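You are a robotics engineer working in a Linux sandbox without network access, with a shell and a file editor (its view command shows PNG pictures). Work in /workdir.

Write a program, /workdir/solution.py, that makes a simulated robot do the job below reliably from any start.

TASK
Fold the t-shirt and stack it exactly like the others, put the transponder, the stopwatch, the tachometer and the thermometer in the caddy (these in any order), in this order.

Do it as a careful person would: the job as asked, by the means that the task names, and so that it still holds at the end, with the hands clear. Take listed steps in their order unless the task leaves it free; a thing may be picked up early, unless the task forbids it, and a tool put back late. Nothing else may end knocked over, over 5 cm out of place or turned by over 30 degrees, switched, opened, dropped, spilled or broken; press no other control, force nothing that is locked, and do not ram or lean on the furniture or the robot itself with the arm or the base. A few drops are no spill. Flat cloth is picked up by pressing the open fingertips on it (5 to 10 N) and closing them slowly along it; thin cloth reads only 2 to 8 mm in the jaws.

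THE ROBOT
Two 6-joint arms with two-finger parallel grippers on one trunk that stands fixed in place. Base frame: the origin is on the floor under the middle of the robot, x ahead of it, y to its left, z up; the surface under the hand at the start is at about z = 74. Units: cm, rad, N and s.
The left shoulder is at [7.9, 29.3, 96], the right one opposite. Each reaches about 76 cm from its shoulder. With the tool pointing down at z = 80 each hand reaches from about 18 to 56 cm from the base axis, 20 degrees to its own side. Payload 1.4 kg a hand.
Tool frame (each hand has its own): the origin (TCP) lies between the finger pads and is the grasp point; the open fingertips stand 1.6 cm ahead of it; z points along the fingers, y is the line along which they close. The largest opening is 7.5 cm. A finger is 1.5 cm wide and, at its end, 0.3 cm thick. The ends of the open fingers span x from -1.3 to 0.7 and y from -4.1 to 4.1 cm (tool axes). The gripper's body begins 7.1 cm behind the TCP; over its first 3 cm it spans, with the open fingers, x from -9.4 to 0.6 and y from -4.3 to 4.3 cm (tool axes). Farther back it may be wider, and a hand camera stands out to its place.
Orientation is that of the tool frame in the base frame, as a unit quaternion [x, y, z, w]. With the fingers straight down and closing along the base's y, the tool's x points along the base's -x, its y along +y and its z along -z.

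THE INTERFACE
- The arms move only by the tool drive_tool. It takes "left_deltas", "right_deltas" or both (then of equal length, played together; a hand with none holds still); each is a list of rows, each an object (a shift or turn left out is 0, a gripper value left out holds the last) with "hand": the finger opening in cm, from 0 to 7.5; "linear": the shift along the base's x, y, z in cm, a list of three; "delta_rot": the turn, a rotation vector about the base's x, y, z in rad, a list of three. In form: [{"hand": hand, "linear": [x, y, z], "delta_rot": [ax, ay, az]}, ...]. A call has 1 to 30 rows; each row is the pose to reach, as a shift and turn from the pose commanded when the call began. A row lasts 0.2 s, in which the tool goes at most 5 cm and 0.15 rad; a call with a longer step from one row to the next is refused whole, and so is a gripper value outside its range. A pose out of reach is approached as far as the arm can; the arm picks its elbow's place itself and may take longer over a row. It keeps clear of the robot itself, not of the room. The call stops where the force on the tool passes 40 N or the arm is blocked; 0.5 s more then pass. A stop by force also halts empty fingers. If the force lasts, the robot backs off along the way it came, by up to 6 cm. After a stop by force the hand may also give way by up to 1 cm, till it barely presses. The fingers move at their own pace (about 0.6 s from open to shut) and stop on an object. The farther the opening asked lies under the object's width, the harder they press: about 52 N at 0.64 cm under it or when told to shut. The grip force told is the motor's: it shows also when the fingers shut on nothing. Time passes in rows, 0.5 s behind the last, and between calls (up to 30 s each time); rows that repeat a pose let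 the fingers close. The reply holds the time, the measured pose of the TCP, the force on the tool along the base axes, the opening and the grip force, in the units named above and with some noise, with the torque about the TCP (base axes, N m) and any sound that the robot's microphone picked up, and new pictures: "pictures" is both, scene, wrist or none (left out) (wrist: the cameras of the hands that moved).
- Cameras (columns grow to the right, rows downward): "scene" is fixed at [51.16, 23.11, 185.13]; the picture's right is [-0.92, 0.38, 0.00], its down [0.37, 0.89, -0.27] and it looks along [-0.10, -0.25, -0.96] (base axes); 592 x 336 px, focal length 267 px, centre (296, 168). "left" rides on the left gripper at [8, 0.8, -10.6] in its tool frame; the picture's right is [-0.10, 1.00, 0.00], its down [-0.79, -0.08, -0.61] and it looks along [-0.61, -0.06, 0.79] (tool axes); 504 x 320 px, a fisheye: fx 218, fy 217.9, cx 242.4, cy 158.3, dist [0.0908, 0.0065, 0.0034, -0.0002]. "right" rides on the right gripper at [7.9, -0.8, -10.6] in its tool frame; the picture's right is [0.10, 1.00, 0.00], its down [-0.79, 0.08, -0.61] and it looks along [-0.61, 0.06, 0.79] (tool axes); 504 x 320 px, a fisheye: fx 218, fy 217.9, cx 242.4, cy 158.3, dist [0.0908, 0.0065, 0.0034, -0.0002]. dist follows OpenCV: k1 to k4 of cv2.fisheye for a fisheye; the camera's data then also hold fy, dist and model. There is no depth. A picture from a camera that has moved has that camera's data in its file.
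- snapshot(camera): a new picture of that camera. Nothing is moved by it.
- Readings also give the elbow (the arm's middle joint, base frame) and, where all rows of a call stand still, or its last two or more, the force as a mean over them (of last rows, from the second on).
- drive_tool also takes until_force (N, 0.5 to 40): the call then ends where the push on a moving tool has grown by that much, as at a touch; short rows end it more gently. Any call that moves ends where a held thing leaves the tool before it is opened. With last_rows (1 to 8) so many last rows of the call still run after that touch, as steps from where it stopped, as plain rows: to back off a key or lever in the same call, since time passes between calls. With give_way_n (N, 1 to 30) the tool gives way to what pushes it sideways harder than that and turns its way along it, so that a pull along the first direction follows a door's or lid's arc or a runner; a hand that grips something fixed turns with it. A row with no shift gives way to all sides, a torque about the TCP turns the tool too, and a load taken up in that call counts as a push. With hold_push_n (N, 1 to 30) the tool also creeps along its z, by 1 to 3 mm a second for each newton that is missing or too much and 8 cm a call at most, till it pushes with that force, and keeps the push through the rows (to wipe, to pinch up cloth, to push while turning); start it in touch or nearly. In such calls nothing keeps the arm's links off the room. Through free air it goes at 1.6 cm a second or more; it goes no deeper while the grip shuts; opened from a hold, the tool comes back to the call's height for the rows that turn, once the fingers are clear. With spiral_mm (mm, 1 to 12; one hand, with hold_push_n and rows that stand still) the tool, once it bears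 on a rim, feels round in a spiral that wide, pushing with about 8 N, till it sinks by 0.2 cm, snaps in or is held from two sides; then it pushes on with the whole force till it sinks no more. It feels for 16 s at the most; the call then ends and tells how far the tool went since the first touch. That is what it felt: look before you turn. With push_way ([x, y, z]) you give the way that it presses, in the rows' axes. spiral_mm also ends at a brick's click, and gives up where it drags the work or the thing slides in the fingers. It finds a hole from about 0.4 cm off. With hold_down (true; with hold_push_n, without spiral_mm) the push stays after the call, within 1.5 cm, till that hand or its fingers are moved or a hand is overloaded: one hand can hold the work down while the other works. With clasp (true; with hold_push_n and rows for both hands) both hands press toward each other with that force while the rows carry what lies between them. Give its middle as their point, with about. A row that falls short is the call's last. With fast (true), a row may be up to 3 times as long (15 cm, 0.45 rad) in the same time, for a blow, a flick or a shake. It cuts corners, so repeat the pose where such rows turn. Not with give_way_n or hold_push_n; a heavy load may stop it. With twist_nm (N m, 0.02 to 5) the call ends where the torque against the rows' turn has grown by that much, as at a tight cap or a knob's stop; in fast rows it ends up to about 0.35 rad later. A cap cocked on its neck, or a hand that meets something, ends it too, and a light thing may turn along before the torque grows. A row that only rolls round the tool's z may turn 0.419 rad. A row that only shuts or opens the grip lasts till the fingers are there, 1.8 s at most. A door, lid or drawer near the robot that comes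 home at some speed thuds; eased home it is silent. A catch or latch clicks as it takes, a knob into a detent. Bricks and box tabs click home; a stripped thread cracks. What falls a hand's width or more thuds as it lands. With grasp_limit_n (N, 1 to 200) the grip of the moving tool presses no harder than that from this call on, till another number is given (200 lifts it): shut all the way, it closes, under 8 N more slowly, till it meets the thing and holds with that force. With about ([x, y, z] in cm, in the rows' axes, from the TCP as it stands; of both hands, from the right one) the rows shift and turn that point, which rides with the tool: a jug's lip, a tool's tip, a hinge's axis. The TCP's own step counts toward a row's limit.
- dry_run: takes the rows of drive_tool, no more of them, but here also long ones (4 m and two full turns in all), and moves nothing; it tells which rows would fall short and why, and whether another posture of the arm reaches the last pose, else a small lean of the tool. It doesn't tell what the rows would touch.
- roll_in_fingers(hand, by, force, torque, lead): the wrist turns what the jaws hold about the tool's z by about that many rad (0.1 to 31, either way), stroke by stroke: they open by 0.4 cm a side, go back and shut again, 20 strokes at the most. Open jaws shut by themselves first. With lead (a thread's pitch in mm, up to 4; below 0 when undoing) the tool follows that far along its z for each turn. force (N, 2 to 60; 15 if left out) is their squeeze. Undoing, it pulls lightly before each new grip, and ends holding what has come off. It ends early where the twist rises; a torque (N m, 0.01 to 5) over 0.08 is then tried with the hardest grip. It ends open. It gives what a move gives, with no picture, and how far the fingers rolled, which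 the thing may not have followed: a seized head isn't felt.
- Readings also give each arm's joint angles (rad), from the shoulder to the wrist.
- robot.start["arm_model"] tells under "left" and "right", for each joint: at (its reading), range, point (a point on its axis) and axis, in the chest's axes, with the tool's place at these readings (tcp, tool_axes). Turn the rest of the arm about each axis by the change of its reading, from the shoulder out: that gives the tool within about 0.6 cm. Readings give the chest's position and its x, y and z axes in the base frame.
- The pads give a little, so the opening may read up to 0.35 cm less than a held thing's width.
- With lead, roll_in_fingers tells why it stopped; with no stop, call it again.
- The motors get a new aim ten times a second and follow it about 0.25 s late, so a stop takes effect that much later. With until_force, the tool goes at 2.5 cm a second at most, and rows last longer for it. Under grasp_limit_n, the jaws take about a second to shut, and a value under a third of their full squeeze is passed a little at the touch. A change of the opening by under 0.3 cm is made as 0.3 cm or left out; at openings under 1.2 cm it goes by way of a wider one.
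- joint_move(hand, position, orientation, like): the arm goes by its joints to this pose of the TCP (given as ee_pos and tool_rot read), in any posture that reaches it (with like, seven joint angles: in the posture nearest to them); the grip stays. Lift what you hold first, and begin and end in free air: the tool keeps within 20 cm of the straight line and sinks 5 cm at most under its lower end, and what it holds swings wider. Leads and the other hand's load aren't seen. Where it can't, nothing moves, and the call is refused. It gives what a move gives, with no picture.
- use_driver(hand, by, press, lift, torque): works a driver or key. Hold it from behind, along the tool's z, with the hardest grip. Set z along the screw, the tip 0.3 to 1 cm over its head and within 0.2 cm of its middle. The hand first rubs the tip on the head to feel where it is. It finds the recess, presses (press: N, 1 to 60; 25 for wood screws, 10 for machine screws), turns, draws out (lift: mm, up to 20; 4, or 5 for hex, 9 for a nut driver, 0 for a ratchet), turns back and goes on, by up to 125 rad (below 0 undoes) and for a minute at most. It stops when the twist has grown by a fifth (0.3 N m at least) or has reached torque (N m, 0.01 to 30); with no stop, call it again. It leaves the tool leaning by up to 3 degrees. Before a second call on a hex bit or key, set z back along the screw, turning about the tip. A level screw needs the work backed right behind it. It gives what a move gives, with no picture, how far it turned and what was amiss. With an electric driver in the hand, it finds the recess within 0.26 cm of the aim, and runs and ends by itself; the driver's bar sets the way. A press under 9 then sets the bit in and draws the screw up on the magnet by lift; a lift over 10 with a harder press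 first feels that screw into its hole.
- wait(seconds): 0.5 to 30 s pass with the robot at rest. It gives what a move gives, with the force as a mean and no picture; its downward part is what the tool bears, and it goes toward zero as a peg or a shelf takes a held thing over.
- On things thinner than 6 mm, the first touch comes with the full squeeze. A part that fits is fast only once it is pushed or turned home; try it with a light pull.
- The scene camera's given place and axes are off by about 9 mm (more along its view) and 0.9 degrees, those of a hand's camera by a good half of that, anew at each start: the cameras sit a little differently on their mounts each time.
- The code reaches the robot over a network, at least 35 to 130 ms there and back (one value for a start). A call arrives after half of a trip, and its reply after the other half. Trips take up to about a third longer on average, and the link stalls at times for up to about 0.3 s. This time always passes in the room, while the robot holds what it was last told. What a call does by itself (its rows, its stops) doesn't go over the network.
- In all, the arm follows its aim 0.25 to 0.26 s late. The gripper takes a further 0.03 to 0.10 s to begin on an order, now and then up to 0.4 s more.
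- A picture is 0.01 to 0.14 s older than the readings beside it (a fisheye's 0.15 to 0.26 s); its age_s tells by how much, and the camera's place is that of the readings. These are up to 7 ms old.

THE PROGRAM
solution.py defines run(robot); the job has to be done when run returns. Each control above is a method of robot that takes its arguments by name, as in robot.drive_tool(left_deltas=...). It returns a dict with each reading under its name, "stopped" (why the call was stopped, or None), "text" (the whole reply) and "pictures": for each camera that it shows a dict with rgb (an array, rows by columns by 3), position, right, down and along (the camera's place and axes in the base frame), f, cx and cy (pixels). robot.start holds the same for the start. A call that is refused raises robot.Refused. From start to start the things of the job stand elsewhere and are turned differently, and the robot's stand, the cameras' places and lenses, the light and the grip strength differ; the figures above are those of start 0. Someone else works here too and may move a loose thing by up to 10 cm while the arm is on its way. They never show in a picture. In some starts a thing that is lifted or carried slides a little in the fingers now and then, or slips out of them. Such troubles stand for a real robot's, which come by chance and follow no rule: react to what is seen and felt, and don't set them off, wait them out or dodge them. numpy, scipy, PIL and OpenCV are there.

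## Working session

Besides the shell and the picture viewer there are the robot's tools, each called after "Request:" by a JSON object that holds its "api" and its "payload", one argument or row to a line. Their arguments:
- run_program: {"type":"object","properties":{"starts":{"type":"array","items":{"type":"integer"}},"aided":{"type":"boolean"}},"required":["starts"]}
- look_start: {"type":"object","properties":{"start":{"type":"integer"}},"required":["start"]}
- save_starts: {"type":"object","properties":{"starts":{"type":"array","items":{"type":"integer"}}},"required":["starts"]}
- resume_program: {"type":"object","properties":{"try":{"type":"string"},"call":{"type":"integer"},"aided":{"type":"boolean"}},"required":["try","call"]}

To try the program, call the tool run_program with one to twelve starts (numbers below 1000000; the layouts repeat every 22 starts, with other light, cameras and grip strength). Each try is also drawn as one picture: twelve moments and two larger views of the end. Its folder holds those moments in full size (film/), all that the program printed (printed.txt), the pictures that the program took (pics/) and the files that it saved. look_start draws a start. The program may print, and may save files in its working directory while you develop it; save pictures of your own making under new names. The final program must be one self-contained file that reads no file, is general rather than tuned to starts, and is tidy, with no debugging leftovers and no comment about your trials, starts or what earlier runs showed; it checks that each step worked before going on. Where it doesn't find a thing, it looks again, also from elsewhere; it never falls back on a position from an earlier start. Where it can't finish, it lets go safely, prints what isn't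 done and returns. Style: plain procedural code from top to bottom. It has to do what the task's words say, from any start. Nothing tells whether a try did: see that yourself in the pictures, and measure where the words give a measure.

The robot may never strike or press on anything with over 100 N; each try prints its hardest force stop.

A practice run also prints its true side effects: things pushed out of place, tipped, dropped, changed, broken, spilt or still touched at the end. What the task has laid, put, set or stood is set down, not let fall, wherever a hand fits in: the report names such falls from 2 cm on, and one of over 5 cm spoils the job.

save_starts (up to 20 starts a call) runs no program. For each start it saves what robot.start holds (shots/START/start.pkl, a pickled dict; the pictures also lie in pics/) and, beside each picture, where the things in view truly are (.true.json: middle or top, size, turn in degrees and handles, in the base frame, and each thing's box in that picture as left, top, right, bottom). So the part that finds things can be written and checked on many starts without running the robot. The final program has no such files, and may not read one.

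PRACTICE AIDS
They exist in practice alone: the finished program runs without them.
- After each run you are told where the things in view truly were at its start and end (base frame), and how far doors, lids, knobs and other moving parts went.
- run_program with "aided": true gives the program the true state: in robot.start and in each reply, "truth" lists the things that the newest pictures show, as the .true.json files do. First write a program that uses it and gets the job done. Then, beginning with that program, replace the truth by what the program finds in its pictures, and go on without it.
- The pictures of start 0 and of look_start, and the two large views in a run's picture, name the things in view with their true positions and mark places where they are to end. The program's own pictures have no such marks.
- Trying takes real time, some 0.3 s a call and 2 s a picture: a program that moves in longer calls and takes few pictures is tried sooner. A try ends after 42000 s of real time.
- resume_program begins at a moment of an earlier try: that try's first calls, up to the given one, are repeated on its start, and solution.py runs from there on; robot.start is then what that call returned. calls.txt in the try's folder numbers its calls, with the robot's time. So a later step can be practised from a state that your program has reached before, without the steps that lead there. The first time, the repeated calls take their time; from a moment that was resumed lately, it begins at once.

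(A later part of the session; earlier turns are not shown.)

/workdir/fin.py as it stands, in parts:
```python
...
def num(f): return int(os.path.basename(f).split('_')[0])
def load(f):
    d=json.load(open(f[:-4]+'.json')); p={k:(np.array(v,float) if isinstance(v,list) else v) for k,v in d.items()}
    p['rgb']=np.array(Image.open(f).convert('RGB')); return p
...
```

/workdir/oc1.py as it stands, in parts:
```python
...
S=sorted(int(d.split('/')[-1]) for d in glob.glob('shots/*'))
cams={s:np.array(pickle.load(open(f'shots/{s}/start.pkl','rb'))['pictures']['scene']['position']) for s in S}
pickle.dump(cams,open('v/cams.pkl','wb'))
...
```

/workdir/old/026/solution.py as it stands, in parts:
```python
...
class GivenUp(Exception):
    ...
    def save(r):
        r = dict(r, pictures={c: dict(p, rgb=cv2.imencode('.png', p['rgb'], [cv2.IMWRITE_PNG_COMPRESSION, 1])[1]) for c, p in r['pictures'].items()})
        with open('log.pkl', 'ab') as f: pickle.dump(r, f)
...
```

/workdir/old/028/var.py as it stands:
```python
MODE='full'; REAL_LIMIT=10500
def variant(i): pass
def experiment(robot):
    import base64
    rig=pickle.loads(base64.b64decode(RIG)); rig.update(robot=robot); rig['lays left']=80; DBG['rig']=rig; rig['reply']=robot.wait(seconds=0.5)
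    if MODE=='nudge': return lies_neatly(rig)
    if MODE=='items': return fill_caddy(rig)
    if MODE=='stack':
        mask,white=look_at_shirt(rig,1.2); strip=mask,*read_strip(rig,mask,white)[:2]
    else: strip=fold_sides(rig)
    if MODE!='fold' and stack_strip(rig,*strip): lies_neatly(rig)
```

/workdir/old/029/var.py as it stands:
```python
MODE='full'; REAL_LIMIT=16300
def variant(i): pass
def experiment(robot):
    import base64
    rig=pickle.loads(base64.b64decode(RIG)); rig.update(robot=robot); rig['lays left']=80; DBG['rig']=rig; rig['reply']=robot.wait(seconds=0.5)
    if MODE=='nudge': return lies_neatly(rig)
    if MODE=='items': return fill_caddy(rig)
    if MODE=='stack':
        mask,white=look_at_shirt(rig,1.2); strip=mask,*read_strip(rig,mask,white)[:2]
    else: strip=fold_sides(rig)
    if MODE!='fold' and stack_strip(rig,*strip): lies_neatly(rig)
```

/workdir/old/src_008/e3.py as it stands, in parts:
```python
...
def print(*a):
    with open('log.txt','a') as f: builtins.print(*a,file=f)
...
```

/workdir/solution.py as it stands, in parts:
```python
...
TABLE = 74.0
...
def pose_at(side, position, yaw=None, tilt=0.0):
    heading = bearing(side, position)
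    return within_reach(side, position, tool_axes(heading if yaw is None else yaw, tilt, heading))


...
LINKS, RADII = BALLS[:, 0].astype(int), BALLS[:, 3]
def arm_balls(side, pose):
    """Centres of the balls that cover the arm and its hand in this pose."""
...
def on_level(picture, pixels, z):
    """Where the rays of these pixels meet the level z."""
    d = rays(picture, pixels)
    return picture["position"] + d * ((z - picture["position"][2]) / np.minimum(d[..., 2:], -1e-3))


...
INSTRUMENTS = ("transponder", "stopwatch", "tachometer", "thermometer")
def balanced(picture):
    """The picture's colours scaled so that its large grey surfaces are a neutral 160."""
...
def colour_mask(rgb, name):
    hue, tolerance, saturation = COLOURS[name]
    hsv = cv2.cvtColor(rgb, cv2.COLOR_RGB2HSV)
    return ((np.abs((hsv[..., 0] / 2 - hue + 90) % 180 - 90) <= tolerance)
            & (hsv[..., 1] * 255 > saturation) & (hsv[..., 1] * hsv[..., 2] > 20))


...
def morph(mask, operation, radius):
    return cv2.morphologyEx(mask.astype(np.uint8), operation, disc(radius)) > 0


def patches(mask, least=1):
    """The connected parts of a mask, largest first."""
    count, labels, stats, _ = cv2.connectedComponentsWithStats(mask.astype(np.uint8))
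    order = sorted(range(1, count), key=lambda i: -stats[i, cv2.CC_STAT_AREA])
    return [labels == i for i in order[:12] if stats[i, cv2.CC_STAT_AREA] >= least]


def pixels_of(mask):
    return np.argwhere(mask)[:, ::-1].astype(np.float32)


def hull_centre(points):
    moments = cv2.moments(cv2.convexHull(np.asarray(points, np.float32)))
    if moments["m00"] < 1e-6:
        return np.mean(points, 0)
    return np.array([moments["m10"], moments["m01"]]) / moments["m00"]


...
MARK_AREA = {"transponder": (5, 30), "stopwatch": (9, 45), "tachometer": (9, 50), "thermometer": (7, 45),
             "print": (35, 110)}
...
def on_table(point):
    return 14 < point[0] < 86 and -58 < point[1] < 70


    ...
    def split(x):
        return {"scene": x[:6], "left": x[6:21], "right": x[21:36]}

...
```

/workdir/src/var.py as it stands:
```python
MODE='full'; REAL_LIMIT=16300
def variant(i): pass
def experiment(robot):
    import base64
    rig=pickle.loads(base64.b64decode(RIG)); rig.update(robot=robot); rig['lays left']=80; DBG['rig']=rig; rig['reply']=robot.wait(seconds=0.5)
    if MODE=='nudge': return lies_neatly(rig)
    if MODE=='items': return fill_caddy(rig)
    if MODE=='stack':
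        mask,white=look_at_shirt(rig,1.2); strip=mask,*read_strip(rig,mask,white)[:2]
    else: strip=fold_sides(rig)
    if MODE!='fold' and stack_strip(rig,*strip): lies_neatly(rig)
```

```bash
cd /workdir; stat -c '%y %n' old/029/solution_final.py src/var.py; for d in runs/030_start*; do echo $d $(stat -c '%y' $d/film.png | cut -c12-19) $(stat -c '%y' $d/solution.py | cut -c12-19) $(grep '^#' $d/log.txt | tail -1 | cut -c1-32) lays $(grep -c '^LOOK' $d/log.txt); done; for s in 110 112 117 119 123; do echo == $s; grep -E '^(BOX|JUTS|CREASE|PRINT|END|BULGE \[1, 0\])' runs/030_start$s/log.txt | cut -c1-150; done
```

```text
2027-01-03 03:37:52.056234602 +0000 old/029/solution_final.py
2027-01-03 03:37:51.989804914 +0000 src/var.py
runs/030_start104 00:00:00 03:38:03 #380 t=1006.1 real=5608 overview lays 24
runs/030_start105 00:00:00 03:38:03 #181 t=413.2 real=2795 overview/ lays 6
runs/030_start106 00:00:00 03:38:03 #332 t=870.4 real=5409 overview/ lays 20
runs/030_start107 00:00:00 03:38:04 #176 t=387.3 real=2440 overview/ lays 5
runs/030_start108 00:00:00 03:38:14 #25 t=None real=18 survey lays 0
runs/030_start110 00:00:00 03:38:04 #253 t=601.4 real=4271 overview/ lays 10
runs/030_start111 00:00:00 03:38:13 #362 t=928.1 real=5737 overview/ lays 16
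runs/030_start112 00:00:00 03:38:14 #209 t=502.0 real=3608 overview/ lays 9
runs/030_start117 00:00:00 03:38:15 #772 t=2079.0 real=11815 overvie lays 48
runs/030_start119 00:00:00 03:38:14 #193 t=433.6 real=2679 overview/ lays 6
runs/030_start121 00:00:00 03:38:13 #204 t=489.7 real=3068 overview/ lays 7
runs/030_start123 00:00:00 03:38:02 #692 t=2026.7 real=11445 overvie lays 49
== 110
BOX pla[4. 0. 0.] bou[50.  74.1  0. ] tra[39.7 28.9  0. ] sto[51.7 40.5  0.8] tac[40.1 41.2  1.4] the[63.8 26.2  0.7] cad[27.5 37.1 -0. ] bas[ 62.1 -4
JUTS [ 0.6  1.1 -0.7]
BULGE [1, 0] [ 0.7 12.6]
CREASE 0.17
PRINT [ 3.4 -0.2 -1.8]
END False None
JUTS [ 0.2  1.2 -0.3]
BULGE [1, 0] [-0.5 11.5]
CREASE 0.24
PRINT [-0.  -0.7  2.2]
END True None
== 112
BOX pla[4. 0. 0.] bou[50.  73.7  0. ] tra[43.5 30.2  1.2] sto[44.3 40.5  0.7] tac[53.1 37.6  1.5] the[61.9 29.6  0.8] cad[28.5 36.7 -0. ] bas[ 62.4 -3
JUTS [-0.1  1.1 -0.1]
BULGE [1, 0] [ 1.5 13.5]
CREASE 0.18
PRINT [0.4 0.9 0.6]
END True None
== 117
BOX pla[4. 0. 0.] bou[50.  79.3  0. ] tra[42.5 33.3  0.9] sto[51.9 48.   0.9] tac[49.5 37.6  0.2] the[55.3 29.5  1.4] cad[29.1 42.3 -0. ] bas[ 63.  -3
JUTS [0.9 1.7 0.2]
BULGE [1, 0] [ 0.6 12.5]
CREASE 0.1
PRINT [0.4 0.2 5.8]
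END False None
JUTS [1.  2.2 1.9]
BULGE [1, 0] [-0.4 11.4]
CREASE 0.15
PRINT [-1.5 -1.2  7. ]
END False None
JUTS [0.6 0.8 1.1]
BULGE [1, 0] [ 1.4 13.3]
CREASE 0.07
PRINT [-0.2 -1.   0.7]
END False None
JUTS [1.1 0.9 0.5]
BULGE [1, 0] [-0.2 11.7]
CREASE 0.19
PRINT [-0.6  0.2  8.3]
END True None
== 119
BOX pla[4. 0. 0.] bou[50.  79.3  0. ] tra[48.2 36.1  0.3] sto[43.7 45.9  1.5] the[62.7 34.2  0.5] tac[44.4 54.   0.6] cad[28.4 42.3 -0. ] bas[ 61.8 -3
JUTS [0.8 0.4 0.2]
BULGE [1, 0] [-0.5 11.5]
CREASE 0.17
PRINT [-0.6 -0.3  3.6]
END True None
== 123
BOX pla[4. 0. 0.] bou[50.  69.4  0. ] tra[41.9 24.5  1.5] sto[52.2 37.8  1.4] tac[ 72.7 -50.2   0.3] the[47.8 24.3  0.6] pil[ 29.9 -40.1   0.1] cad[27
JUTS [ 0.7  0.6 -0.1]
BULGE [1, 0] [ 1.2 13. ]
CREASE 0.26
PRINT [-0.8 -0.8  7.7]
END False None
JUTS [ 0.7  1.2 -0.3]
BULGE [1, 0] [ 0.8 12.7]
CREASE 0.17
PRINT [-0.5 -0.9  9.8]
END True None
```

```bash
cd /workdir; cat t6.py; cat fake.py | head -80; cat sub.py; cat rd.py | head -30
```

```text
import sys,time,os; sys.path.insert(0,'/workdir')
import numpy as np,pickle
from fake import *
from replay import program
ns=program(); globals().update({k:v for k,v in ns.items() if not k.startswith('__')})
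ns['JOINT_STIFFNESS']*=1e3
V='-v' in sys.argv
if V: ns['note']=print
ns['peek']=ns['final_look']=lambda *r:True
ns['hanging_length']=lambda p,t:48; ns['find_pile']=lambda *a:None
ns['take_picture']=lambda r,c:r['robot'].start['pictures']['scene']
ns['find_mark']=lambda *a:None; ns['bulge']=lambda rig,p,w:(3.0,np.random.uniform(-8,9))
def poly(fr,P): return covered(placed(fr,np.array(P,float)))
for st in map(int,[a for a in sys.argv[1:] if a!='-v']):
    f,rig=true_rig(ns,st); rng=np.random.default_rng(st+int(os.environ.get('SEED',0))); y=rig['middle']; [rig['boxes'].pop(n) for n in SLOTS if rig['boxes'][n][1]<y+30]; ns['variant'](st)
    rig['lays left']=12; P=rig['boxes']['pile']; rig['boxes']['basket']=(P[0]+31.5,P[1]+1,0,15.5,12,84.5)
    S=dict(mask=np.linalg.norm(PLAN-[44,y],axis=2)<11,white=np.zeros(PLAN.shape[:2],bool),k=0,seq=[])
    print('--',st,'middle',round(y,1),'pile',np.array(P[:3]))
    def sm(rig,p,h=0,**k):
        if rig['shut on cloth']:
            h=list(rig['shut on cloth'])[0]; return poly(np.array([47,y,0]),[[-6,-14*SIGN[h]],[6,-14*SIGN[h]],[6,20*SIGN[h]],[-6,20*SIGN[h]]]),None
        return S['mask'],S['white']
    def put(fr,up,shape=SHIRT): S.update(fr=fr,up=up,mask=poly(fr,shape),white=poly(fr,placed([0,31,0.1],CORNERS*[6,2.5]))&bool(up))
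    def ou(rig,h):
        if os.environ.get('OPEN'): open_up(rig,h)
        else: let_go(rig,{h:0})
        a=rng.choice([np.pi/2,-np.pi/2])+rng.uniform(-.2,.2); put(np.r_[[44,y]-placed([0,0,a],[0,23]),a],rng.integers(2),DOUBLED[1] if a>0 else SHIRT); S['seq'].append(f"{a:.1f}")
    def la(rig,lay):
        t=f.r['t']; ok=lay_anew(rig,lay); S['seq'].append(f"{lay['name']}{'*'*int(lay['over'])}({f.r['t']-t:.0f})")
        if not ok: print('   NO LAY',S['fr']); return False
        put(np.array([66,y+2,np.pi/2]) if lay['name']=='top' else np.array([24,y-2,-np.pi/2]) if lay['name']=='hem' else rig['place'],bool(S['up'])!=lay['over'],np.clip(SHIRT,[-9.8,0],[9.8,99]) if lay['name']=='fold' else SHIRT); return True
    def ln(rig):
        square_up(rig); print_offset(rig,ns['take_picture'](rig,0)); S['k']+=1; return S['k']>1-st%2 or not os.environ.get('OPEN')
    ns.update(shirt_mask=sm,open_up=ou,lay_anew=la,lies_neatly=ln)
    t=time.time()
    try: ns['fold_shirt'](rig)
    except GivenUp as e: print('   GIVEN UP',e)
    print('   sim',f.r['t'],'cpu',round(time.time()-t,1),*S['seq'])
# kinematic stand-in for the robot: checks step limits, reach and clearances of a program's rows
import pickle,json,numpy as np,traceback
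from scipy.spatial.transform import Rotation
class Refused(Exception): pass
class Fake:
    Refused=Refused
    def __init__(s,ns,start=0):
        s.ns=ns; s.start=pickle.load(open(f'/workdir/shots/{start}/start.pkl','rb'))
        s.start['truth']=json.load(open(f'/workdir/shots/{start}/pics/000_scene.true.json'))['things']; s.r=dict(s.start); s.rig=None; s.rows=[]
    def drive_tool(s,**k):
        ns=s.ns; r=dict(s.r,text='',pictures={},stopped=None); tr={}
        who='/'.join(f.name for f in traceback.extract_stack()[:-1] if f.filename=='sol' and f.name not in('drive','fold_shirt','spread_shirt'))
        worst=(0,)
        for side in ('left','right'):
            p=np.array(r[side+'_ee_pos']); R=Rotation.from_quat(r[side+'_tool_rot']); a=(p,R); tr[side]=[(p,R.as_matrix())]
            for row in k.get(side+'_deltas',[]):
                b=(p+row['linear'],Rotation.from_rotvec(row['delta_rot'])*R); f=3 if k.get('fast') else 1
                assert np.linalg.norm(b[0]-a[0])<=5*f and (b[1]*a[1].inv()).magnitude()<=.15*f,'step '+who
                m=ns['joints_for'](side,b[0],b[1].as_matrix())
                if m[1]<worst[0]: worst=(round(m[1],2),side,b[0],m[0].round(2).tolist())
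                a=b; tr[side].append((b[0],b[1].as_matrix()))
                if 'hand' in row: r[side+'_finger_gap']=max(row['hand'],0.3)
            r[side+'_ee_pos']=a[0].tolist(); r[side+'_tool_rot']=a[1].as_quat().tolist()
        if worst[0]<0: print('   REACH',*worst,who)
        n=max(len(v) for v in tr.values()); r['t']=round(r['t']+0.2*n+0.4,1)
        B=[{x:ns['arm_balls'](x,v[min(i,len(v)-1)]) for x,v in tr.items()} for i in range(n)]
        g=min(ns['arm_gaps'](b).min() for b in B)
        if g<2.3: print('   GAP',round(g,1),who,[round(ns['arm_gaps'](b).min()) for b in B])
        if s.rig:
            g=min((ns['room_gaps']([bx],b[x]).min(),nm,x) for b in B for x in b if x+'_deltas' in k for nm,bx in s.rig['boxes'].items())
            if g[0]<-1: print('   ROOM',round(g[0],1),*g[1:],who)
        s.rows.append((who,tr)); s.r=r; return r
    def snapshot(s,camera): return dict(s.r,pictures={camera:s.start['pictures'][camera]})
    def dry_run(s,**k): return dict(text='every row is in reach')
    def wait(s,seconds): return s.r
def true_rig(ns,st):
    from replay import new_rig
    f=Fake(ns,st); rig=new_rig(ns,f); f.rig=rig; T={}
    for k in (st,st+22,st-22):
        try:
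            for c in ('scene','left','right'):
                for x in json.load(open(f'/workdir/shots/{k}/pics/000_{c}.true.json'))['things']: T.setdefault(x['name'],x)
        except FileNotFoundError: pass
    for n,x in T.items():
        if 'foot_top_z' in x:
            n={'folded club t-shirt':'pile'}.get(n,'basket' if 'basket' in n else n)
            rig['boxes'][n]=(*x['centre'][:2],np.radians(x['yaw']+90),x['size'][1]/2,x['size'][0]/2,x['foot_top_z'][1])
    B=rig['boxes']; outermost=max(ns['placed'](np.array(b),ns['CORNERS']*b[3:5])[:,1].max() for n,b in B.items() if n not in('plate','bound'))
    B['bound']=(50,max(outermost,B['caddy'][1]+17)+20,0,60,20,200)
    rig['middle']=(B['pile'][1]+10.3+B['caddy'][1]-8)/2
    return f,rig
def sub(f,a,b):
    f='/workdir/src/'+f; s=open(f).read(); assert s.count(a)==1,(f,s.count(a),a); open(f,'w').write(s.replace(a,b))
def fn(f,name,new):
    import re
    f='/workdir/src/'+f; s=open(f).read(); m=re.search(r'^def '+name+r'\(.*?(?=^\S|\Z)',s,re.S|re.M); assert m,name
    open(f,'w').write(s[:m.start()]+(new.strip('\n')+'\n\n\n' if new else '')+s[m.end():])
import pickle,cv2,numpy as np
def load(path,pics=True):
    out=[]
    with open(path+'/log.pkl','rb') as f:
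        while True:
            try: r=pickle.load(f)
            except EOFError: break
            if pics:
                for p in r['pictures'].values(): p['rgb']=cv2.imdecode(p['rgb'],cv2.IMREAD_UNCHANGED)
            out.append(r)
    return out
def shirt(r):
    for x in r.get('truth') or []:
        if 'own_corners' in x and x['name'].startswith('orange'): return x
```

```bash
cd /workdir; export OMP_NUM_THREADS=1; cat > oc2.py <<'E'
import pickle,glob,json,numpy as np
ns={}; exec(open('/workdir/solution.py').read(),ns); globals().update({k:v for k,v in ns.items() if not k.startswith('__')})
cams=pickle.load(open('v/cams.pkl','rb'))
def hidden(eye,side,pose,pts):
    b=arm_balls(side,pose); d=pts-eye; d/=np.linalg.norm(d,axis=1)[:,None]
    off=np.linalg.norm(np.cross(b[None]-eye,d[:,None]),axis=2)
    return (off<RADII+0.5).any(1).mean()
g=np.stack(np.meshgrid(np.linspace(-12,12,9),np.linspace(-11,11,9)),-1).reshape(-1,2)
ys=sorted({round(x['centre'][1]) for s in range(22) for x in json.load(open(f'shots/{s}/pics/000_scene.true.json'))['things'] if x['name'].startswith('folded')}); print(ys)
ov=pose_at('right',[21,-14,103],0.5)
for py in (-30,-33,-38,-43):
    pts=np.insert(g+[30,py],2,79,axis=1)
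    for y in (-38,-42,py-2):
        p=pose_at('right',[22,y,101],0)
        r=sorted(((round(min(hidden(c,'right',ov,pts),hidden(c,'right',p,pts)),2),s) for s,c in cams.items()),reverse=True)
        print(py,y,[(float(a),b) for a,b in r[:6]])
E
python oc2.py; python - <<'E'
from PIL import Image
import glob,os
F=sorted(glob.glob('/workdir/runs/030_start123/pics/*.png'),key=lambda f:int(os.path.basename(f).split('_')[0]))
sc=[f for f in F if 'scene' in f][:2]; L=[f for f in F if 'left' in f][1:5]
W=Image.new('RGB',(592*3,336*2))
for i,f in enumerate(sc+L): W.paste(Image.open(f),(592*(i%3),336*(i//3)))
W.save('/workdir/v/m123.png')
E
grep -E '^(BOX|ITEMS|CLOSE|TAKEN)' runs/030_start123/log.txt; sed -n 1,110p src/k_items.py
```

```text
[-44, -43, -42, -41, -40, -39, -38, -37, -34, -33, -32, -31, -30, -28, -22, -21]
-30 -38 [(0.01, 121), (0.0, 143), (0.0, 142), (0.0, 141), (0.0, 140), (0.0, 139)]
-30 -42 [(0.0, 143), (0.0, 142), (0.0, 141), (0.0, 140), (0.0, 139), (0.0, 138)]
-30 -32 [(0.12, 116), (0.1, 138), (0.1, 32), (0.09, 140), (0.09, 125), (0.07, 141)]
-33 -38 [(0.06, 116), (0.02, 126), (0.02, 20), (0.01, 133), (0.01, 125), (0.01, 22)]
-33 -42 [(0.0, 143), (0.0, 142), (0.0, 141), (0.0, 140), (0.0, 139), (0.0, 138)]
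-33 -35 [(0.07, 140), (0.07, 138), (0.07, 125), (0.07, 116), (0.07, 32), (0.05, 118)]
-38 -38 [(0.11, 32), (0.07, 37), (0.06, 138), (0.06, 118), (0.05, 127), (0.05, 8)]
-38 -42 [(0.02, 125), (0.01, 116), (0.0, 143), (0.0, 142), (0.0, 141), (0.0, 140)]
-38 -40 [(0.05, 138), (0.05, 32), (0.04, 141), (0.04, 127), (0.04, 8), (0.02, 140)]
-43 -38 [(0.19, 32), (0.16, 19), (0.15, 131), (0.11, 18), (0.1, 110), (0.07, 112)]
-43 -42 [(0.11, 32), (0.06, 118), (0.04, 19), (0.02, 138), (0.02, 131), (0.02, 110)]
-43 -45 [(0.02, 138), (0.01, 32), (0.0, 143), (0.0, 142), (0.0, 141), (0.0, 140)]
BOX pla[4. 0. 0.] bou[50.  69.4  0. ] tra[41.9 24.5  1.5] sto[52.2 37.8  1.4] tac[ 72.7 -50.2   0.3] the[47.8 24.3  0.6] pil[ 29.9 -40.1   0.1] cad[27.7 32.4 -0. ] bas[ 62.6 -39.    0. ] middle -2.7
ITEMS sto[52.3 37.8  1. ] tac[ 64.2 -50.3   0. ] the[47.8 24.3  2.1] tra[41.9 24.4  1.5] cad[27.7 32.4 -0. ]
TAKEN tachometer False
ITEMS sto[52.3 37.7  1. ] tac[ 73.9 -49.6   0.3] the[47.9 24.3  2.2] tra[41.9 24.4  1.5] cad[27.7 32.4 -0. ]
TAKEN tachometer False
ITEMS sto[52.3 37.8  1. ] tac[ 73.1 -49.9   0.1] the[47.9 24.3  2.1] tra[41.9 24.5  1.5] cad[27.7 32.4 -0. ]
TAKEN tachometer False
ITEMS sto[52.3 37.8  1.1] tac[ 74.4 -49.7   0.4] the[47.8 24.3  2.1] tra[41.8 24.5  1.5] cad[27.7 32.4 -0. ]
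TAKEN tachometer False
ITEMS sto[52.3 37.8  1.1] tac[ 73.6 -49.6   0.2] the[47.8 24.3  2.1] tra[41.8 24.5  1.5] cad[27.7 32.4 -0. ]
TAKEN tachometer False
ITEMS sto[52.3 37.8  1.1] tac[ 73.2 -50.    0. ] the[47.3 24.6  2.1] tra[43.  24.6  1.5] cad[27.3 32.9 -0. ]
CLOSE -0.15220251780470012 tra[42.8 24.4  2.9]
TAKEN transponder True
ITEMS sto[52.3 37.8  1.1] tac[ 71.4 -49.6   0.2] the[47.3 24.7  2.1] tra[30.5 29.4  1.5] cad[27.4 32.9 -0. ]
CLOSE 0.016520216611303765 the[47.2 24.4  2.1]
TAKEN thermometer True
ITEMS sto[52.3 37.8  1. ] tac[66.  28.1  0.1] the[30.1 36.6  1.5] tra[30.6 29.3  1.5] cad[27.4 32.9 -0. ]
CLOSE -0.053404183282396545 sto[51.8 37.2  1.1]
TAKEN stopwatch True
ITEMS sto[24.2 29.2  1.6] tac[63.3 27.6  3. ] the[30.1 36.3  1.5] tra[30.5 28.7  1.5] cad[27.4 32.9 -0. ]
CLOSE 1.1377873797117708 tac[63.7 27.7  0. ]
TAKEN tachometer False
ITEMS sto[24.3 29.2  1.6] tac[63.3 27.6  0.1] the[30.1 36.2  1.6] tra[30.5 28.7  1.5] cad[27.4 32.9 -0. ]
CLOSE 1.1839252477671691 tac[64.3 27.2  0.1]
TAKEN tachometer True
ITEMS sto[24.1 29.3  1.6] tac[24.6 38.6  1.5] the[30.1 36.4  1.5] tra[30.4 28.8  1.5] cad[27.1 32.8 -0. ]
CLOSE None tac[24.6 38.6  1.5]
CLOSE None tac[24.6 38.6  1.5]
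CLOSE None tac[24.6 38.6  1.5]
TAKEN tachometer False
ITEMS sto[24.2 29.3  1.6] tac[24.4 38.7  1.5] the[30.2 36.3  1.5] tra[30.4 28.7  1.4] cad[27.2 32.7 -0. ]
CLOSE None tac[24.4 38.7  1.5]
CLOSE None tac[24.4 38.7  1.5]
CLOSE None tac[24.4 38.7  1.5]
TAKEN tachometer True
ITEMS sto[24.2 29.5  1.6] tac[24.  37.   1.5] the[30.2 36.5  1.5] tra[30.5 28.9  1.5] cad[27.5 33.2 -0. ]

# ---------------------------------------------------------------- the instruments

HALF_SIZE = {"tachometer": (3.2, 1.7), "transponder": (1.7, 1.3), "thermometer": (3.3, 1.4), "stopwatch": (2.6, 2.4)}
SLOTS = {"transponder": (3.6, -4.1), "thermometer": (3.2, 2.0), "stopwatch": (-2.6, -3.9), "tachometer": (-3.2, 3.2)}
CARRY_HEIGHT = 4.6


def behind_arm(rig, picture, point):
    """True if the left arm hides something round this point from the scene camera."""
    balls, way = arm_balls("left", measured(rig, "left")) - picture["position"], unit(point - picture["position"])
    return "side" not in picture and (np.linalg.norm(np.cross(balls, way), axis=1) - RADII).min() < 2.5


def locate_instruments(rig, picture):
    """Updates the boxes of the instruments that the picture shows whole, and gives their names."""
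    outlines = {name: outline for name in SLOTS if (outline := find_mark(picture, name)) is not None
                and not behind_arm(rig, picture, mark_place(name, outline))}
    for name, outline in outlines.items():
        _, _, angle, length, width, top = box_round(outline, TABLE + 2)
        if name == "stopwatch":
            display = morph(covered(outline), cv2.MORPH_ERODE, 3) & ~colour_mask(plan_view(picture, TABLE + 1), name)
            for patch in patches(display, 20)[:1]:
                angle, width, length = box_round(PLAN[patch], top)[2:5]
        rig["boxes"][name] = (*hull_centre(outline), angle + np.pi / 2 * (width > length), *HALF_SIZE[name], top)
    return set(outlines)


def look_at_instruments(rig):
    """Finds the instruments and the caddy from above, or else with the left hand's camera. Gives the names seen."""
    overview(rig)
    picture = take_picture(rig, "scene")
    rig["boxes"]["caddy"] = caddy = find_caddy(picture) or rig["boxes"]["caddy"]
    seen = locate_instruments(rig, picture)
    over_caddy = [(caddy[0] - 1, -3, 22), (caddy[0] + 3, -1, 27)]
    for x, y, z in over_caddy + [(38, -6, 24), (50, -9, 20), (46, 3, 18), (40, -30, 26)]:
        if len(seen) < len(SLOTS):
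            drive(rig, *free_way(rig, {"left": pose_at("left", [x, caddy[1] + y, TABLE + z])}, {"left": 7.5}, 2))
            seen |= locate_instruments(rig, take_picture(rig, "left"))
    return seen


def boxes_beside(rig, name):
    """All that an instrument and the fingers on it have to keep clear of, with the caddy as its four walls."""
    caddy = np.array(rig["boxes"]["caddy"])
    walls = [(*placed(caddy, 7.8 * level(angle)[:2]), caddy[2] + angle, 0.2, 8, CADDY_TOP)
             for angle in np.pi / 2 * np.arange(4)]
    return walls + [(*box[:2], caddy[2], *box[3:]) if other == "stopwatch" else box
                    for other, box in rig["boxes"].items() if other not in (name, "caddy")]


def hand_corners(pose, gap):
    """The two fingertips and the corners of the gripper's body at this opening."""
    half = [(-0.3, gap / 2 + 0.35, 1.6), (0, gap / 2 + 2.7, -6.4), (-8, gap / 2 + 2.7, -6.4), (-9.4, 4.3, -7.1),
            (-9.4, 4.3, -10.1)]
    return pose[0] + np.array([(x, sign * y, z) for x, y, z in half for sign in (1, -1)]) @ pose[1].T


def plan_grip(rig, name):
    """How to grip an instrument: the fingertips' point, the tool's axes, their tilt aside, and the opening; or None."""
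    box, others, best = rig["boxes"][name], boxes_beside(rig, name), (np.inf, None)
    near_end = 0.55 * box[3] * level(box[2]) * np.sign(level(box[2]) @ (ARM_BASE["left"] - at_height(box, TABLE)))
    for tilt, spare, quarter, skew, lean in itertools.product((0, 0.17, -0.17, 0.3, -0.3), (2.6, 1.5), range(4),
                                                              0.18 * np.arange(-4, 5), 0.12 * np.arange(-2, 8)):
        width = 2 * box[4 - quarter % 2]
        gap = min(width / np.cos(skew) + abs(skew) + spare, 7.5)
        cost = ((1 if name == "stopwatch" else 4) * skew ** 2 + 2 * (lean - 0.05) ** 2 - 2 * min(lean, 0)
                + 18 * tilt ** 2 + 0.1 * width + 2 * max(width - 4.8, 0) + 0.6 * (2.6 - spare) + 0.5 * (lean > 0.4))
        axes = tool_axes(box[2] + quarter * np.pi / 2 + skew, lean) @ turn([tilt, 0, 0])
        point = (at_height(box, TOUCH_LEVEL + abs(tilt) * width / 2) + 1.5 * axes[2, 1] * axes[:, 1] * [1, 1, 0]
                 + near_end * (lean > 0.4 and box[3] > 3 and quarter % 2 == 0))
        pose = tip_pose(point, axes)
        q, margin = joints_for("left", pose[0] - rig["fixes"]["left"][12:], axes)
        if margin > 0.03 and cost < best[0]:
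            corners = np.vstack([hand_corners(pose, gap), hand_corners(pose, (gap + width) / 2)[:2],
                                 hand_corners(pose, width)[:2]])
            cost += (0.03 * q[5] ** 2 + 3 * max(EASY_ELBOW - q[2], 0) + 20 * max(0.12 - margin, 0)
                     + failed_before(rig, pose) + 3 * (np.maximum(1.2 - box_gaps(others, corners), 0) ** 2).sum()
                     + 9 * max(0.6 - box_gaps([rig["boxes"]["bound"]], corners).min(), 0)
                     + 2 * (np.maximum(0.8 - room_gaps(others, arm_balls("left", pose)), 0) ** 2).sum())
            best = min(best, (cost, (point, axes, tilt, gap)), key=lambda option: option[0])
    return best[1]


def left_at(rig, point, axes, height=0.0, force=0.0):
    return {"left": aimed(rig, "left", tip_pose(point + height * UP, axes), force)}


def touch_down(rig, point, axes, firmly=False):
    """Lowers the left fingertips onto the point from just above it. False if they meet something else."""
    point = point + np.clip(point - true_tip(rig, "left"), -1, 1) * [0.6, 0.6, 0]
    return (drive(rig, stage(left_at(rig, point, axes, 0.2), step=0.9),
                  stage(left_at(rig, point, axes, 0, 3.5 if firmly else 2), hold=1))
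            and true_tip(rig, "left")[2] < point[2] + (1.5 if firmly else 1))


def open_and_rise(rig, gap):
    point, axes = true_tip(rig, "left"), rig["aim"]["left"][1]
    drive(rig, stage(hands={"left": min(gap, 7.5)}, hold=1), stage(shifted(rig, ["left"], 4.5 * UP), step=1.5),
          stage(left_at(rig, point + max(30 - point[0], 0) * level(0), axes, 14)), grasp_limit_n=200)


def look_closely(rig, name):
    """Finds an instrument with the left hand's camera, else gives None.

    Where a flat view puts it farther than the one before, the hand is lower than reckoned: gives by how much."""
    before, picture = np.array(rig["boxes"][name][:2]), take_picture(rig, "left")
    if name not in locate_instruments(rig, picture):
        return None
    box, eye = rig["boxes"][name], picture["position"]
```

View /workdir/v/m123.png

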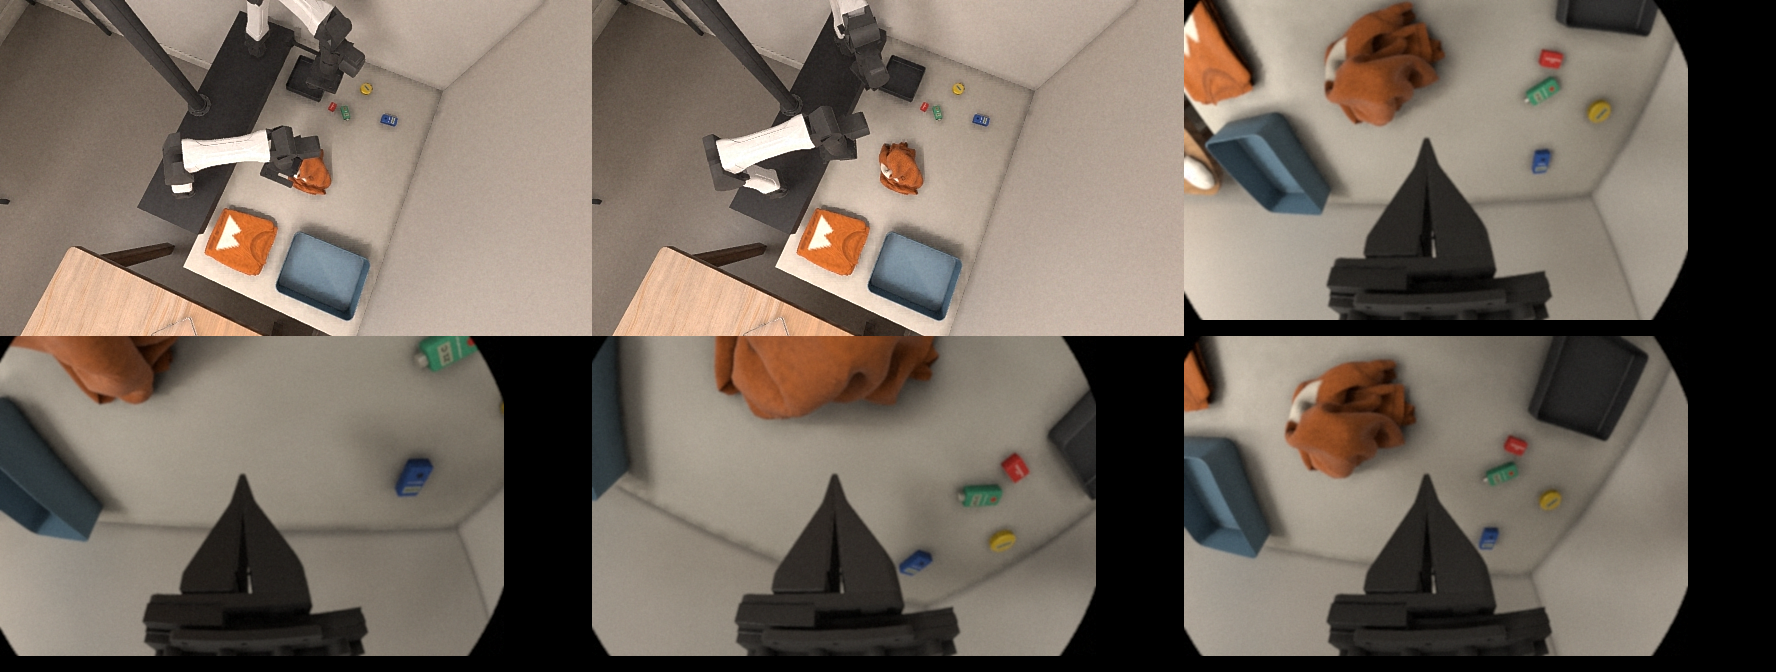

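```bash
cd /workdir; export OMP_NUM_THREADS=1; cat > tc1.py <<'E'
import pickle,glob,json,os,numpy as np
from fin import load,num
ns={}; exec(open('/workdir/solution.py').read(),ns); globals().update({k:v for k,v in ns.items() if not k.startswith('__')})
def cands(picture,name):
    rgb=balanced(picture); mask=morph(colour_mask(rgb,name),cv2.MORPH_CLOSE,max(150/(picture['position'][2]-TABLE),2))
    background=np.any([np.ptp(rgb,axis=2)<10+0.2*rgb.max(2)]+[colour_mask(rgb,o) for o in INSTRUMENTS if o!=name],axis=0)
    bas=colour_mask(rgb,'basket')|mask; lab=ndimage.label(bas)[0]
    for patch in patches(mask,15):
        o=on_level(picture,pixels_of(patch),TABLE+1)[:,:2].astype(np.float32); c,a=hull_centre(o),cv2.contourArea(cv2.convexHull(o))
        around=morph(patch,cv2.MORPH_DILATE,5)&~morph(patch,cv2.MORPH_DILATE,3)
        if MARK_AREA[name][0]<a<MARK_AREA[name][1] and on_table(c):
            yield c.round(1).tolist(),round(a),round(float(background[around].mean()),2),round(float((lab==lab[patch][0]).sum()/patch.sum()),1)
P=[(s,pickle.load(open(f'shots/{s}/start.pkl','rb'))['pictures']) for s in sorted(os.listdir('shots'),key=int)]
T=[];Fa=[]
for s,ps in P:
    for cam,p in ps.items():
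        tr={x['name']:x for c in ps for x in json.load(open(f'shots/{s}/pics/000_{c}.true.json'))['things']}
        p=dict(p,**{k:np.array(p[k]) for k in('position','right','down','along')})
        for c in cands(p,'tachometer'):
            ok='tachometer' in tr and np.linalg.norm(np.array(c[0])-tr['tachometer']['centre'][:2])<12
            (T if ok else Fa).append((s,cam,*c))
print(len(T),'true; lowest alone',sorted(T,key=lambda t:t[4])[:5]); print('largest ratio',sorted(T,key=lambda t:-t[5])[:5])
print(len(Fa),'false'); [print(f) for f in sorted(Fa,key=lambda t:-t[4])[:14]]
F=sorted(glob.glob('/workdir/runs/030_start123/pics/*_scene.png'),key=num)
for f in F[:7]+F[-8:]: print(num(f),list(cands(load(f),'tachometer')))
print([(s,x['centre']) for s in range(22) for x in json.load(open(f'shots/{s}/pics/000_scene.true.json'))['things'] if x['name'].startswith('folded') and x['centre'][1]>-29])
E
python tc1.py
```

```text
204 true; lowest alone [('31', 'scene', [42.9, 56.4], 13, 0.88, 1.7), ('118', 'scene', [45.1, 31.0], 11, 0.88, 1.7), ('140', 'scene', [45.8, 30.7], 12, 0.88, 1.2), ('131', 'scene', [52.0, 32.8], 11, 0.89, 1.8), ('39', 'right', [54.6, 29.9], 19, 0.9, 1.5)]
largest ratio [('110', 'scene', [39.4, 43.0], 9, 0.96, 2.1), ('128', 'scene', [61.4, 39.8], 9, 0.93, 2.1), ('9', 'scene', [42.0, 55.2], 11, 0.95, 1.9), ('108', 'scene', [47.6, 33.8], 10, 0.97, 1.9), ('130', 'scene', [43.2, 35.4], 10, 0.91, 1.9)]
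66 false
('32', 'right', [60.6, 36.1], 21, 0.85, 1.4)
('123', 'scene', [74.3, -50.0], 18, 0.74, 49.4)
('136', 'scene', [49.9, -49.2], 13, 0.66, 59.3)
('8', 'scene', [50.7, -53.2], 14, 0.63, 50.5)
('16', 'scene', [70.6, -43.2], 23, 0.63, 41.8)
('130', 'scene', [51.9, -52.2], 18, 0.63, 58.5)
('8', 'scene', [74.5, -51.5], 25, 0.62, 37.5)
('1', 'scene', [71.1, -53.5], 20, 0.61, 61.1)
('127', 'scene', [80.6, -52.1], 40, 0.58, 22.0)
('130', 'scene', [68.0, -49.5], 39, 0.58, 25.3)
('16', 'scene', [48.4, -43.8], 20, 0.56, 53.4)
('113', 'scene', [71.5, -43.3], 16, 0.56, 60.7)
('129', 'scene', [49.5, -40.6], 25, 0.56, 39.8)
('132', 'scene', [50.1, -51.3], 41, 0.56, 27.1)
0 [([67.0, 28.6], 20, 1.0, 1.2), ([74.3, -50.0], 18, 0.74, 49.4)]
3 [([74.1, -49.4], 32, 0.71, 40.6), ([67.1, 28.6], 20, 1.0, 1.3), ([53.8, -50.3], 13, 0.9, 63.0)]
36 [([64.9, -50.2], 29, 0.74, 35.4), ([67.0, 28.6], 20, 1.0, 1.2), ([76.8, -49.4], 12, 0.7, 66.7)]
39 [([74.6, -49.4], 27, 0.76, 36.8), ([57.6, -50.3], 23, 0.86, 48.6), ([67.0, 28.6], 20, 1.0, 1.2)]
42 [([73.9, -49.8], 24, 0.73, 37.3), ([67.1, 28.6], 20, 1.0, 1.2)]
45 [([75.2, -49.5], 23, 0.75, 40.2), ([67.0, 28.6], 20, 1.0, 1.2), ([63.7, -50.3], 12, 0.66, 67.7)]
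48 [([74.3, -49.5], 28, 0.72, 33.5), ([67.0, 28.6], 20, 1.0, 1.2)]
1056 [([73.9, -49.9], 22, 0.76, 38.3), ([67.1, 28.6], 20, 1.0, 1.2)]
1080 [([72.1, -49.5], 44, 0.76, 24.5), ([67.1, 28.6], 20, 1.0, 1.2)]
1101 [([67.0, 28.6], 20, 1.0, 1.2), ([65.7, -50.2], 19, 0.73, 49.3), ([75.8, -49.9], 14, 0.73, 53.4)]
1122 [([75.4, -49.3], 24, 0.71, 39.6), ([67.0, 28.6], 20, 1.0, 1.2)]
1142 [([74.8, -49.7], 22, 0.77, 37.0), ([67.0, 28.6], 20, 1.0, 1.1)]
1168 [([24.9, 39.7], 29, 0.98, 1.2), ([76.5, -49.5], 14, 0.73, 59.7)]
1187 [([24.9, 39.7], 29, 0.99, 1.2), ([75.5, -49.8], 17, 0.78, 47.0)]
1222 [([74.1, -49.3], 34, 0.72, 44.0), ([24.9, 38.0], 28, 0.99, 1.2), ([54.1, -50.4], 10, 0.84, 74.6)]
[(10, [30.6, -21.0, 77.1]), (10, [30.6, -21.6, 75.0]), (18, [29.9, -27.5, 77.1]), (18, [29.9, -28.1, 75.0])]
```

```bash
cd /workdir; export OMP_NUM_THREADS=1; python - <<'E'
from PIL import Image
W=Image.new('RGB',(592*3,336*2))
for i,s in enumerate((10,32,120,18,128,106)): W.paste(Image.open(f'/workdir/shots/{s}/pics/000_scene.png'),(592*(i%3),336*(i//3)))
W.save('/workdir/v/m_near.png')
E
sed -n 110,246p src/k_items.py
```

```text
    box, eye = rig["boxes"][name], picture["position"]
    slope, off = (box[:2] - eye[:2]) / (eye[2] - TABLE - MARK_HEIGHT[name]), box[:2] - before
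    sag = slope @ off * (slope @ slope) / ((slope @ slope) ** 2 + 1) if np.linalg.norm(off) < 3.5 else 0.0
    rig["boxes"][name] = (*(box[:2] - sag * slope), *box[2:])
    return sag


def take_instrument(rig, name):
    """The left hand looks closely at an instrument, grips it and lifts it. Gives axes that hold it level, or None."""
    for distance in (9, 13, 9):
        plan = plan_grip(rig, name)
        if plan is None:
            return None
        point, axes, _, gap = plan
        above = point - distance * axes[:, 2]
        above[1] -= max(2.5 - box_gaps([rig["boxes"]["bound"]], hand_corners(tip_pose(above, axes), 7.5)).min(), 0)
        drive(rig, *free_way(rig, left_at(rig, above, axes), {"left": 7.5}))
        sag = look_closely(rig, name)
        if sag is not None and np.linalg.norm(point[:2] - rig["boxes"][name][:2]) < 2.5:
            break
    point, axes, tilt, gap = plan_grip(rig, name) or plan
    if sag is None and not failed_before(rig, tip_pose(point, axes)):
        rig["failed grips"].append(tip_pose(point, axes))
        return None
    point, retry = point + (sag or 0) * UP, any(np.linalg.norm(place - point) < 4 for place, _ in rig["failed grips"])
    if (drive(rig, stage(hands={"left": gap}), stage(left_at(rig, point, axes, 4), step=2, hold=1))
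            and touch_down(rig, point, axes, retry) and drive(rig, stage(hands={"left": 0}, hold=1), grasp_limit_n=30)
            and 1.2 < opening(rig, "left") < gap - 0.7
            and drive(rig, stage(left_at(rig, at_height(point, TOUCH_LEVEL), axes, CARRY_HEIGHT), step=1.7))):
        rig["failed grips"] = [grip for grip in rig["failed grips"] if np.linalg.norm(grip[0] - point) > 7]
        return axes @ turn([-tilt, 0, 0])
    rig["failed grips"].append(tip_pose(point, axes))
    open_and_rise(rig, gap)
    return None


def set_down(rig, axes, point, yaw):
    """Carries the instrument low to this point and lowers it there, or just beside it. False if there is no room."""
    start, caddy = at_height(true_tip(rig, "left"), TOUCH_LEVEL), rig["boxes"]["caddy"]
    aside = np.minimum(start, [np.inf, start[1] + box_gaps([rig["boxes"]["bound"]], [start])[0] - 11, np.inf])
    inward = unit(at_height(caddy, point[2]) - point)
    height = CARRY_HEIGHT + 0.7 * (box_gaps([caddy], [start, point]).min() < 0)
    stages = [stage(left_at(rig, place, axes, height), step=2) for place in (start, aside)]
    axes = turn((yaw - yaw_of(axes)) * UP) @ axes
    wall_gap = (box_gaps([rig["boxes"]["bound"]], arm_balls("left", tip_pose(point, axes))) - RADII).min()
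    axes = turn(np.clip((2.3 - wall_gap) / 22, 0, 0.12) * level(0)) @ axes
    if box_gaps([caddy], [point])[0] < 0 < box_gaps([caddy], [start])[0]:
        gate = at_height(placed(np.array(caddy), [CADDY_HALF[0] + 4, 0]), CADDY_TOP + 3.3)
        stages.append(stage(left_at(rig, gate, axes), step=2.5))
    for place in point + np.outer([0, 1, -0.8], inward):
        if (drive(rig, *stages, stage(left_at(rig, place, axes, height), step=2.5, hold=1))
                and touch_down(rig, place, axes) or opening(rig, "left") < 1.2):
            return True
        stages = []
    return False


def set_aside(rig, name, axes):
    """Sets the held instrument down on a free spot, or else where it was."""
    for spot in (free_spot(rig, name)[0], (*rig["boxes"][name][:2], yaw_of(axes))):
        if set_down(rig, axes, at_height(spot, TOUCH_LEVEL), spot[2]):
            break
    open_and_rise(rig, opening(rig, "left") + 2)


def room_round(rig, name, frames):
    """The gaps that an instrument in each of these frames, with the fingers beside it, leaves to all else."""
    (length, width), others = HALF_SIZE[name], boxes_beside(rig, name)
    points = np.vstack([rim(CORNERS * [length + 0.5, width])[0], CORNERS * [0.8, width + 1.2]])
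    return np.array([box_gaps(others, np.insert(placed(frame, points), 2, TABLE - 9, axis=1)).min()
                     for frame in frames])


def free_spot(rig, name):
    """The roomiest place for an instrument within easy reach and out of the shirt's way, and the room round it."""
    frames = np.array([[x, y, bearing("left", (x, y)) / 2] for x in np.arange(rig["boxes"]["caddy"][0] + 12, 63)
                       for y in rig["middle"] + np.arange(31, 56)])
    gaps = np.minimum(room_round(rig, name, frames) - 0.5, box_gaps([rig["boxes"]["bound"]], frames) - 8.5)
    best = np.argmax(np.minimum(gaps, 2.5) - 0.02 * np.linalg.norm(frames[:, :2] - rig["boxes"][name][:2], axis=1)
                     - 0.15 * np.maximum(np.linalg.norm(frames[:, :2] - ARM_BASE["left"][:2], axis=1) - 50, 0))
    return frames[best], gaps[best]


def free_slot(rig, name):
    """The place in the caddy, near the instrument's own, where it lies clear of the walls and the others."""
    caddy, room = np.array(rig["boxes"]["caddy"]), 5.9 - HALF_SIZE[name][1]
    places = np.mgrid[-room:room:25j, -4.8:3.7:0.4].reshape(2, -1).T
    gaps = room_round(rig, name, np.insert(placed(caddy, places), 2, caddy[2] + np.pi / 2, axis=1))
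    return placed(caddy, places[np.argmax(np.minimum(gaps, 0.9) - 0.15 * np.linalg.norm(places - SLOTS[name], axis=1))])


def make_room(rig):
    """Moves aside the instruments that lie where the shirt will be spread."""
    for _ in range(5):
        seen = look_at_instruments(rig)
        edges = {name: placed(np.array(rig["boxes"][name]), CORNERS * HALF_SIZE[name])[:, 1].min() for name in seen}
        names = [name for name in seen if edges[name] < rig["middle"] + 28 and free_spot(rig, name)[1] > 0.5]
        if not names:
            return
        name = min(names, key=edges.get)
        axes = take_instrument(rig, name)
        if axes is not None:
            set_aside(rig, name, axes)


def overhang(rig, name):
    """How far an instrument reaches out over the caddy's floor; below 0 it lies inside."""
    ends = placed(np.array(rig["boxes"][name]), CORNERS * [HALF_SIZE[name][0] + 0.7 * (name == "thermometer"), 0.5])
    return np.abs(seen_from(np.array(rig["boxes"]["caddy"]), ends)).max() - CADDY_HALF[0]


def fill_caddy(rig):
    """Puts the instruments in the caddy; one that is gripped at a slant is first set down nearer and gripped anew."""
    tries, drifts, last = dict.fromkeys(SLOTS, 0), [np.zeros(2)], {}
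    while True:
        seen = look_at_instruments(rig)
        drifts += [rig["boxes"][name][:2] - place[:2] for name, place in last.items()
                   if name in seen and np.linalg.norm(rig["boxes"][name][:2] - place[:2]) < 2.5] * 2
        outside = [name for name in SLOTS if name not in seen or overhang(rig, name) > 0.15 * tries[name] - 0.15]
        names, last = [name for name in outside if name in seen and tries[name] < 10], {}
        if not names:
            break
        name = min(names, key=lambda name: tries[name] - 0.5 * (overhang(rig, name) < 6))
        tries[name] += 1
        axes, caddy = take_instrument(rig, name), np.array(rig["boxes"]["caddy"])
        if axes is None:
            continue
        slot = at_height(free_slot(rig, name) - np.mean(drifts, 0), TOUCH_LEVEL + 0.4)
        if -0.38 < axes[2, 0] < 0.05 and set_down(rig, axes, slot, caddy[2] + np.pi / 2):
            last = {name: true_tip(rig, "left")}
            open_and_rise(rig, opening(rig, "left") + 1.4)
        else:
            set_aside(rig, name, axes)
    if outside:
        raise GivenUp("not in the caddy: " + ", ".join(outside))
```

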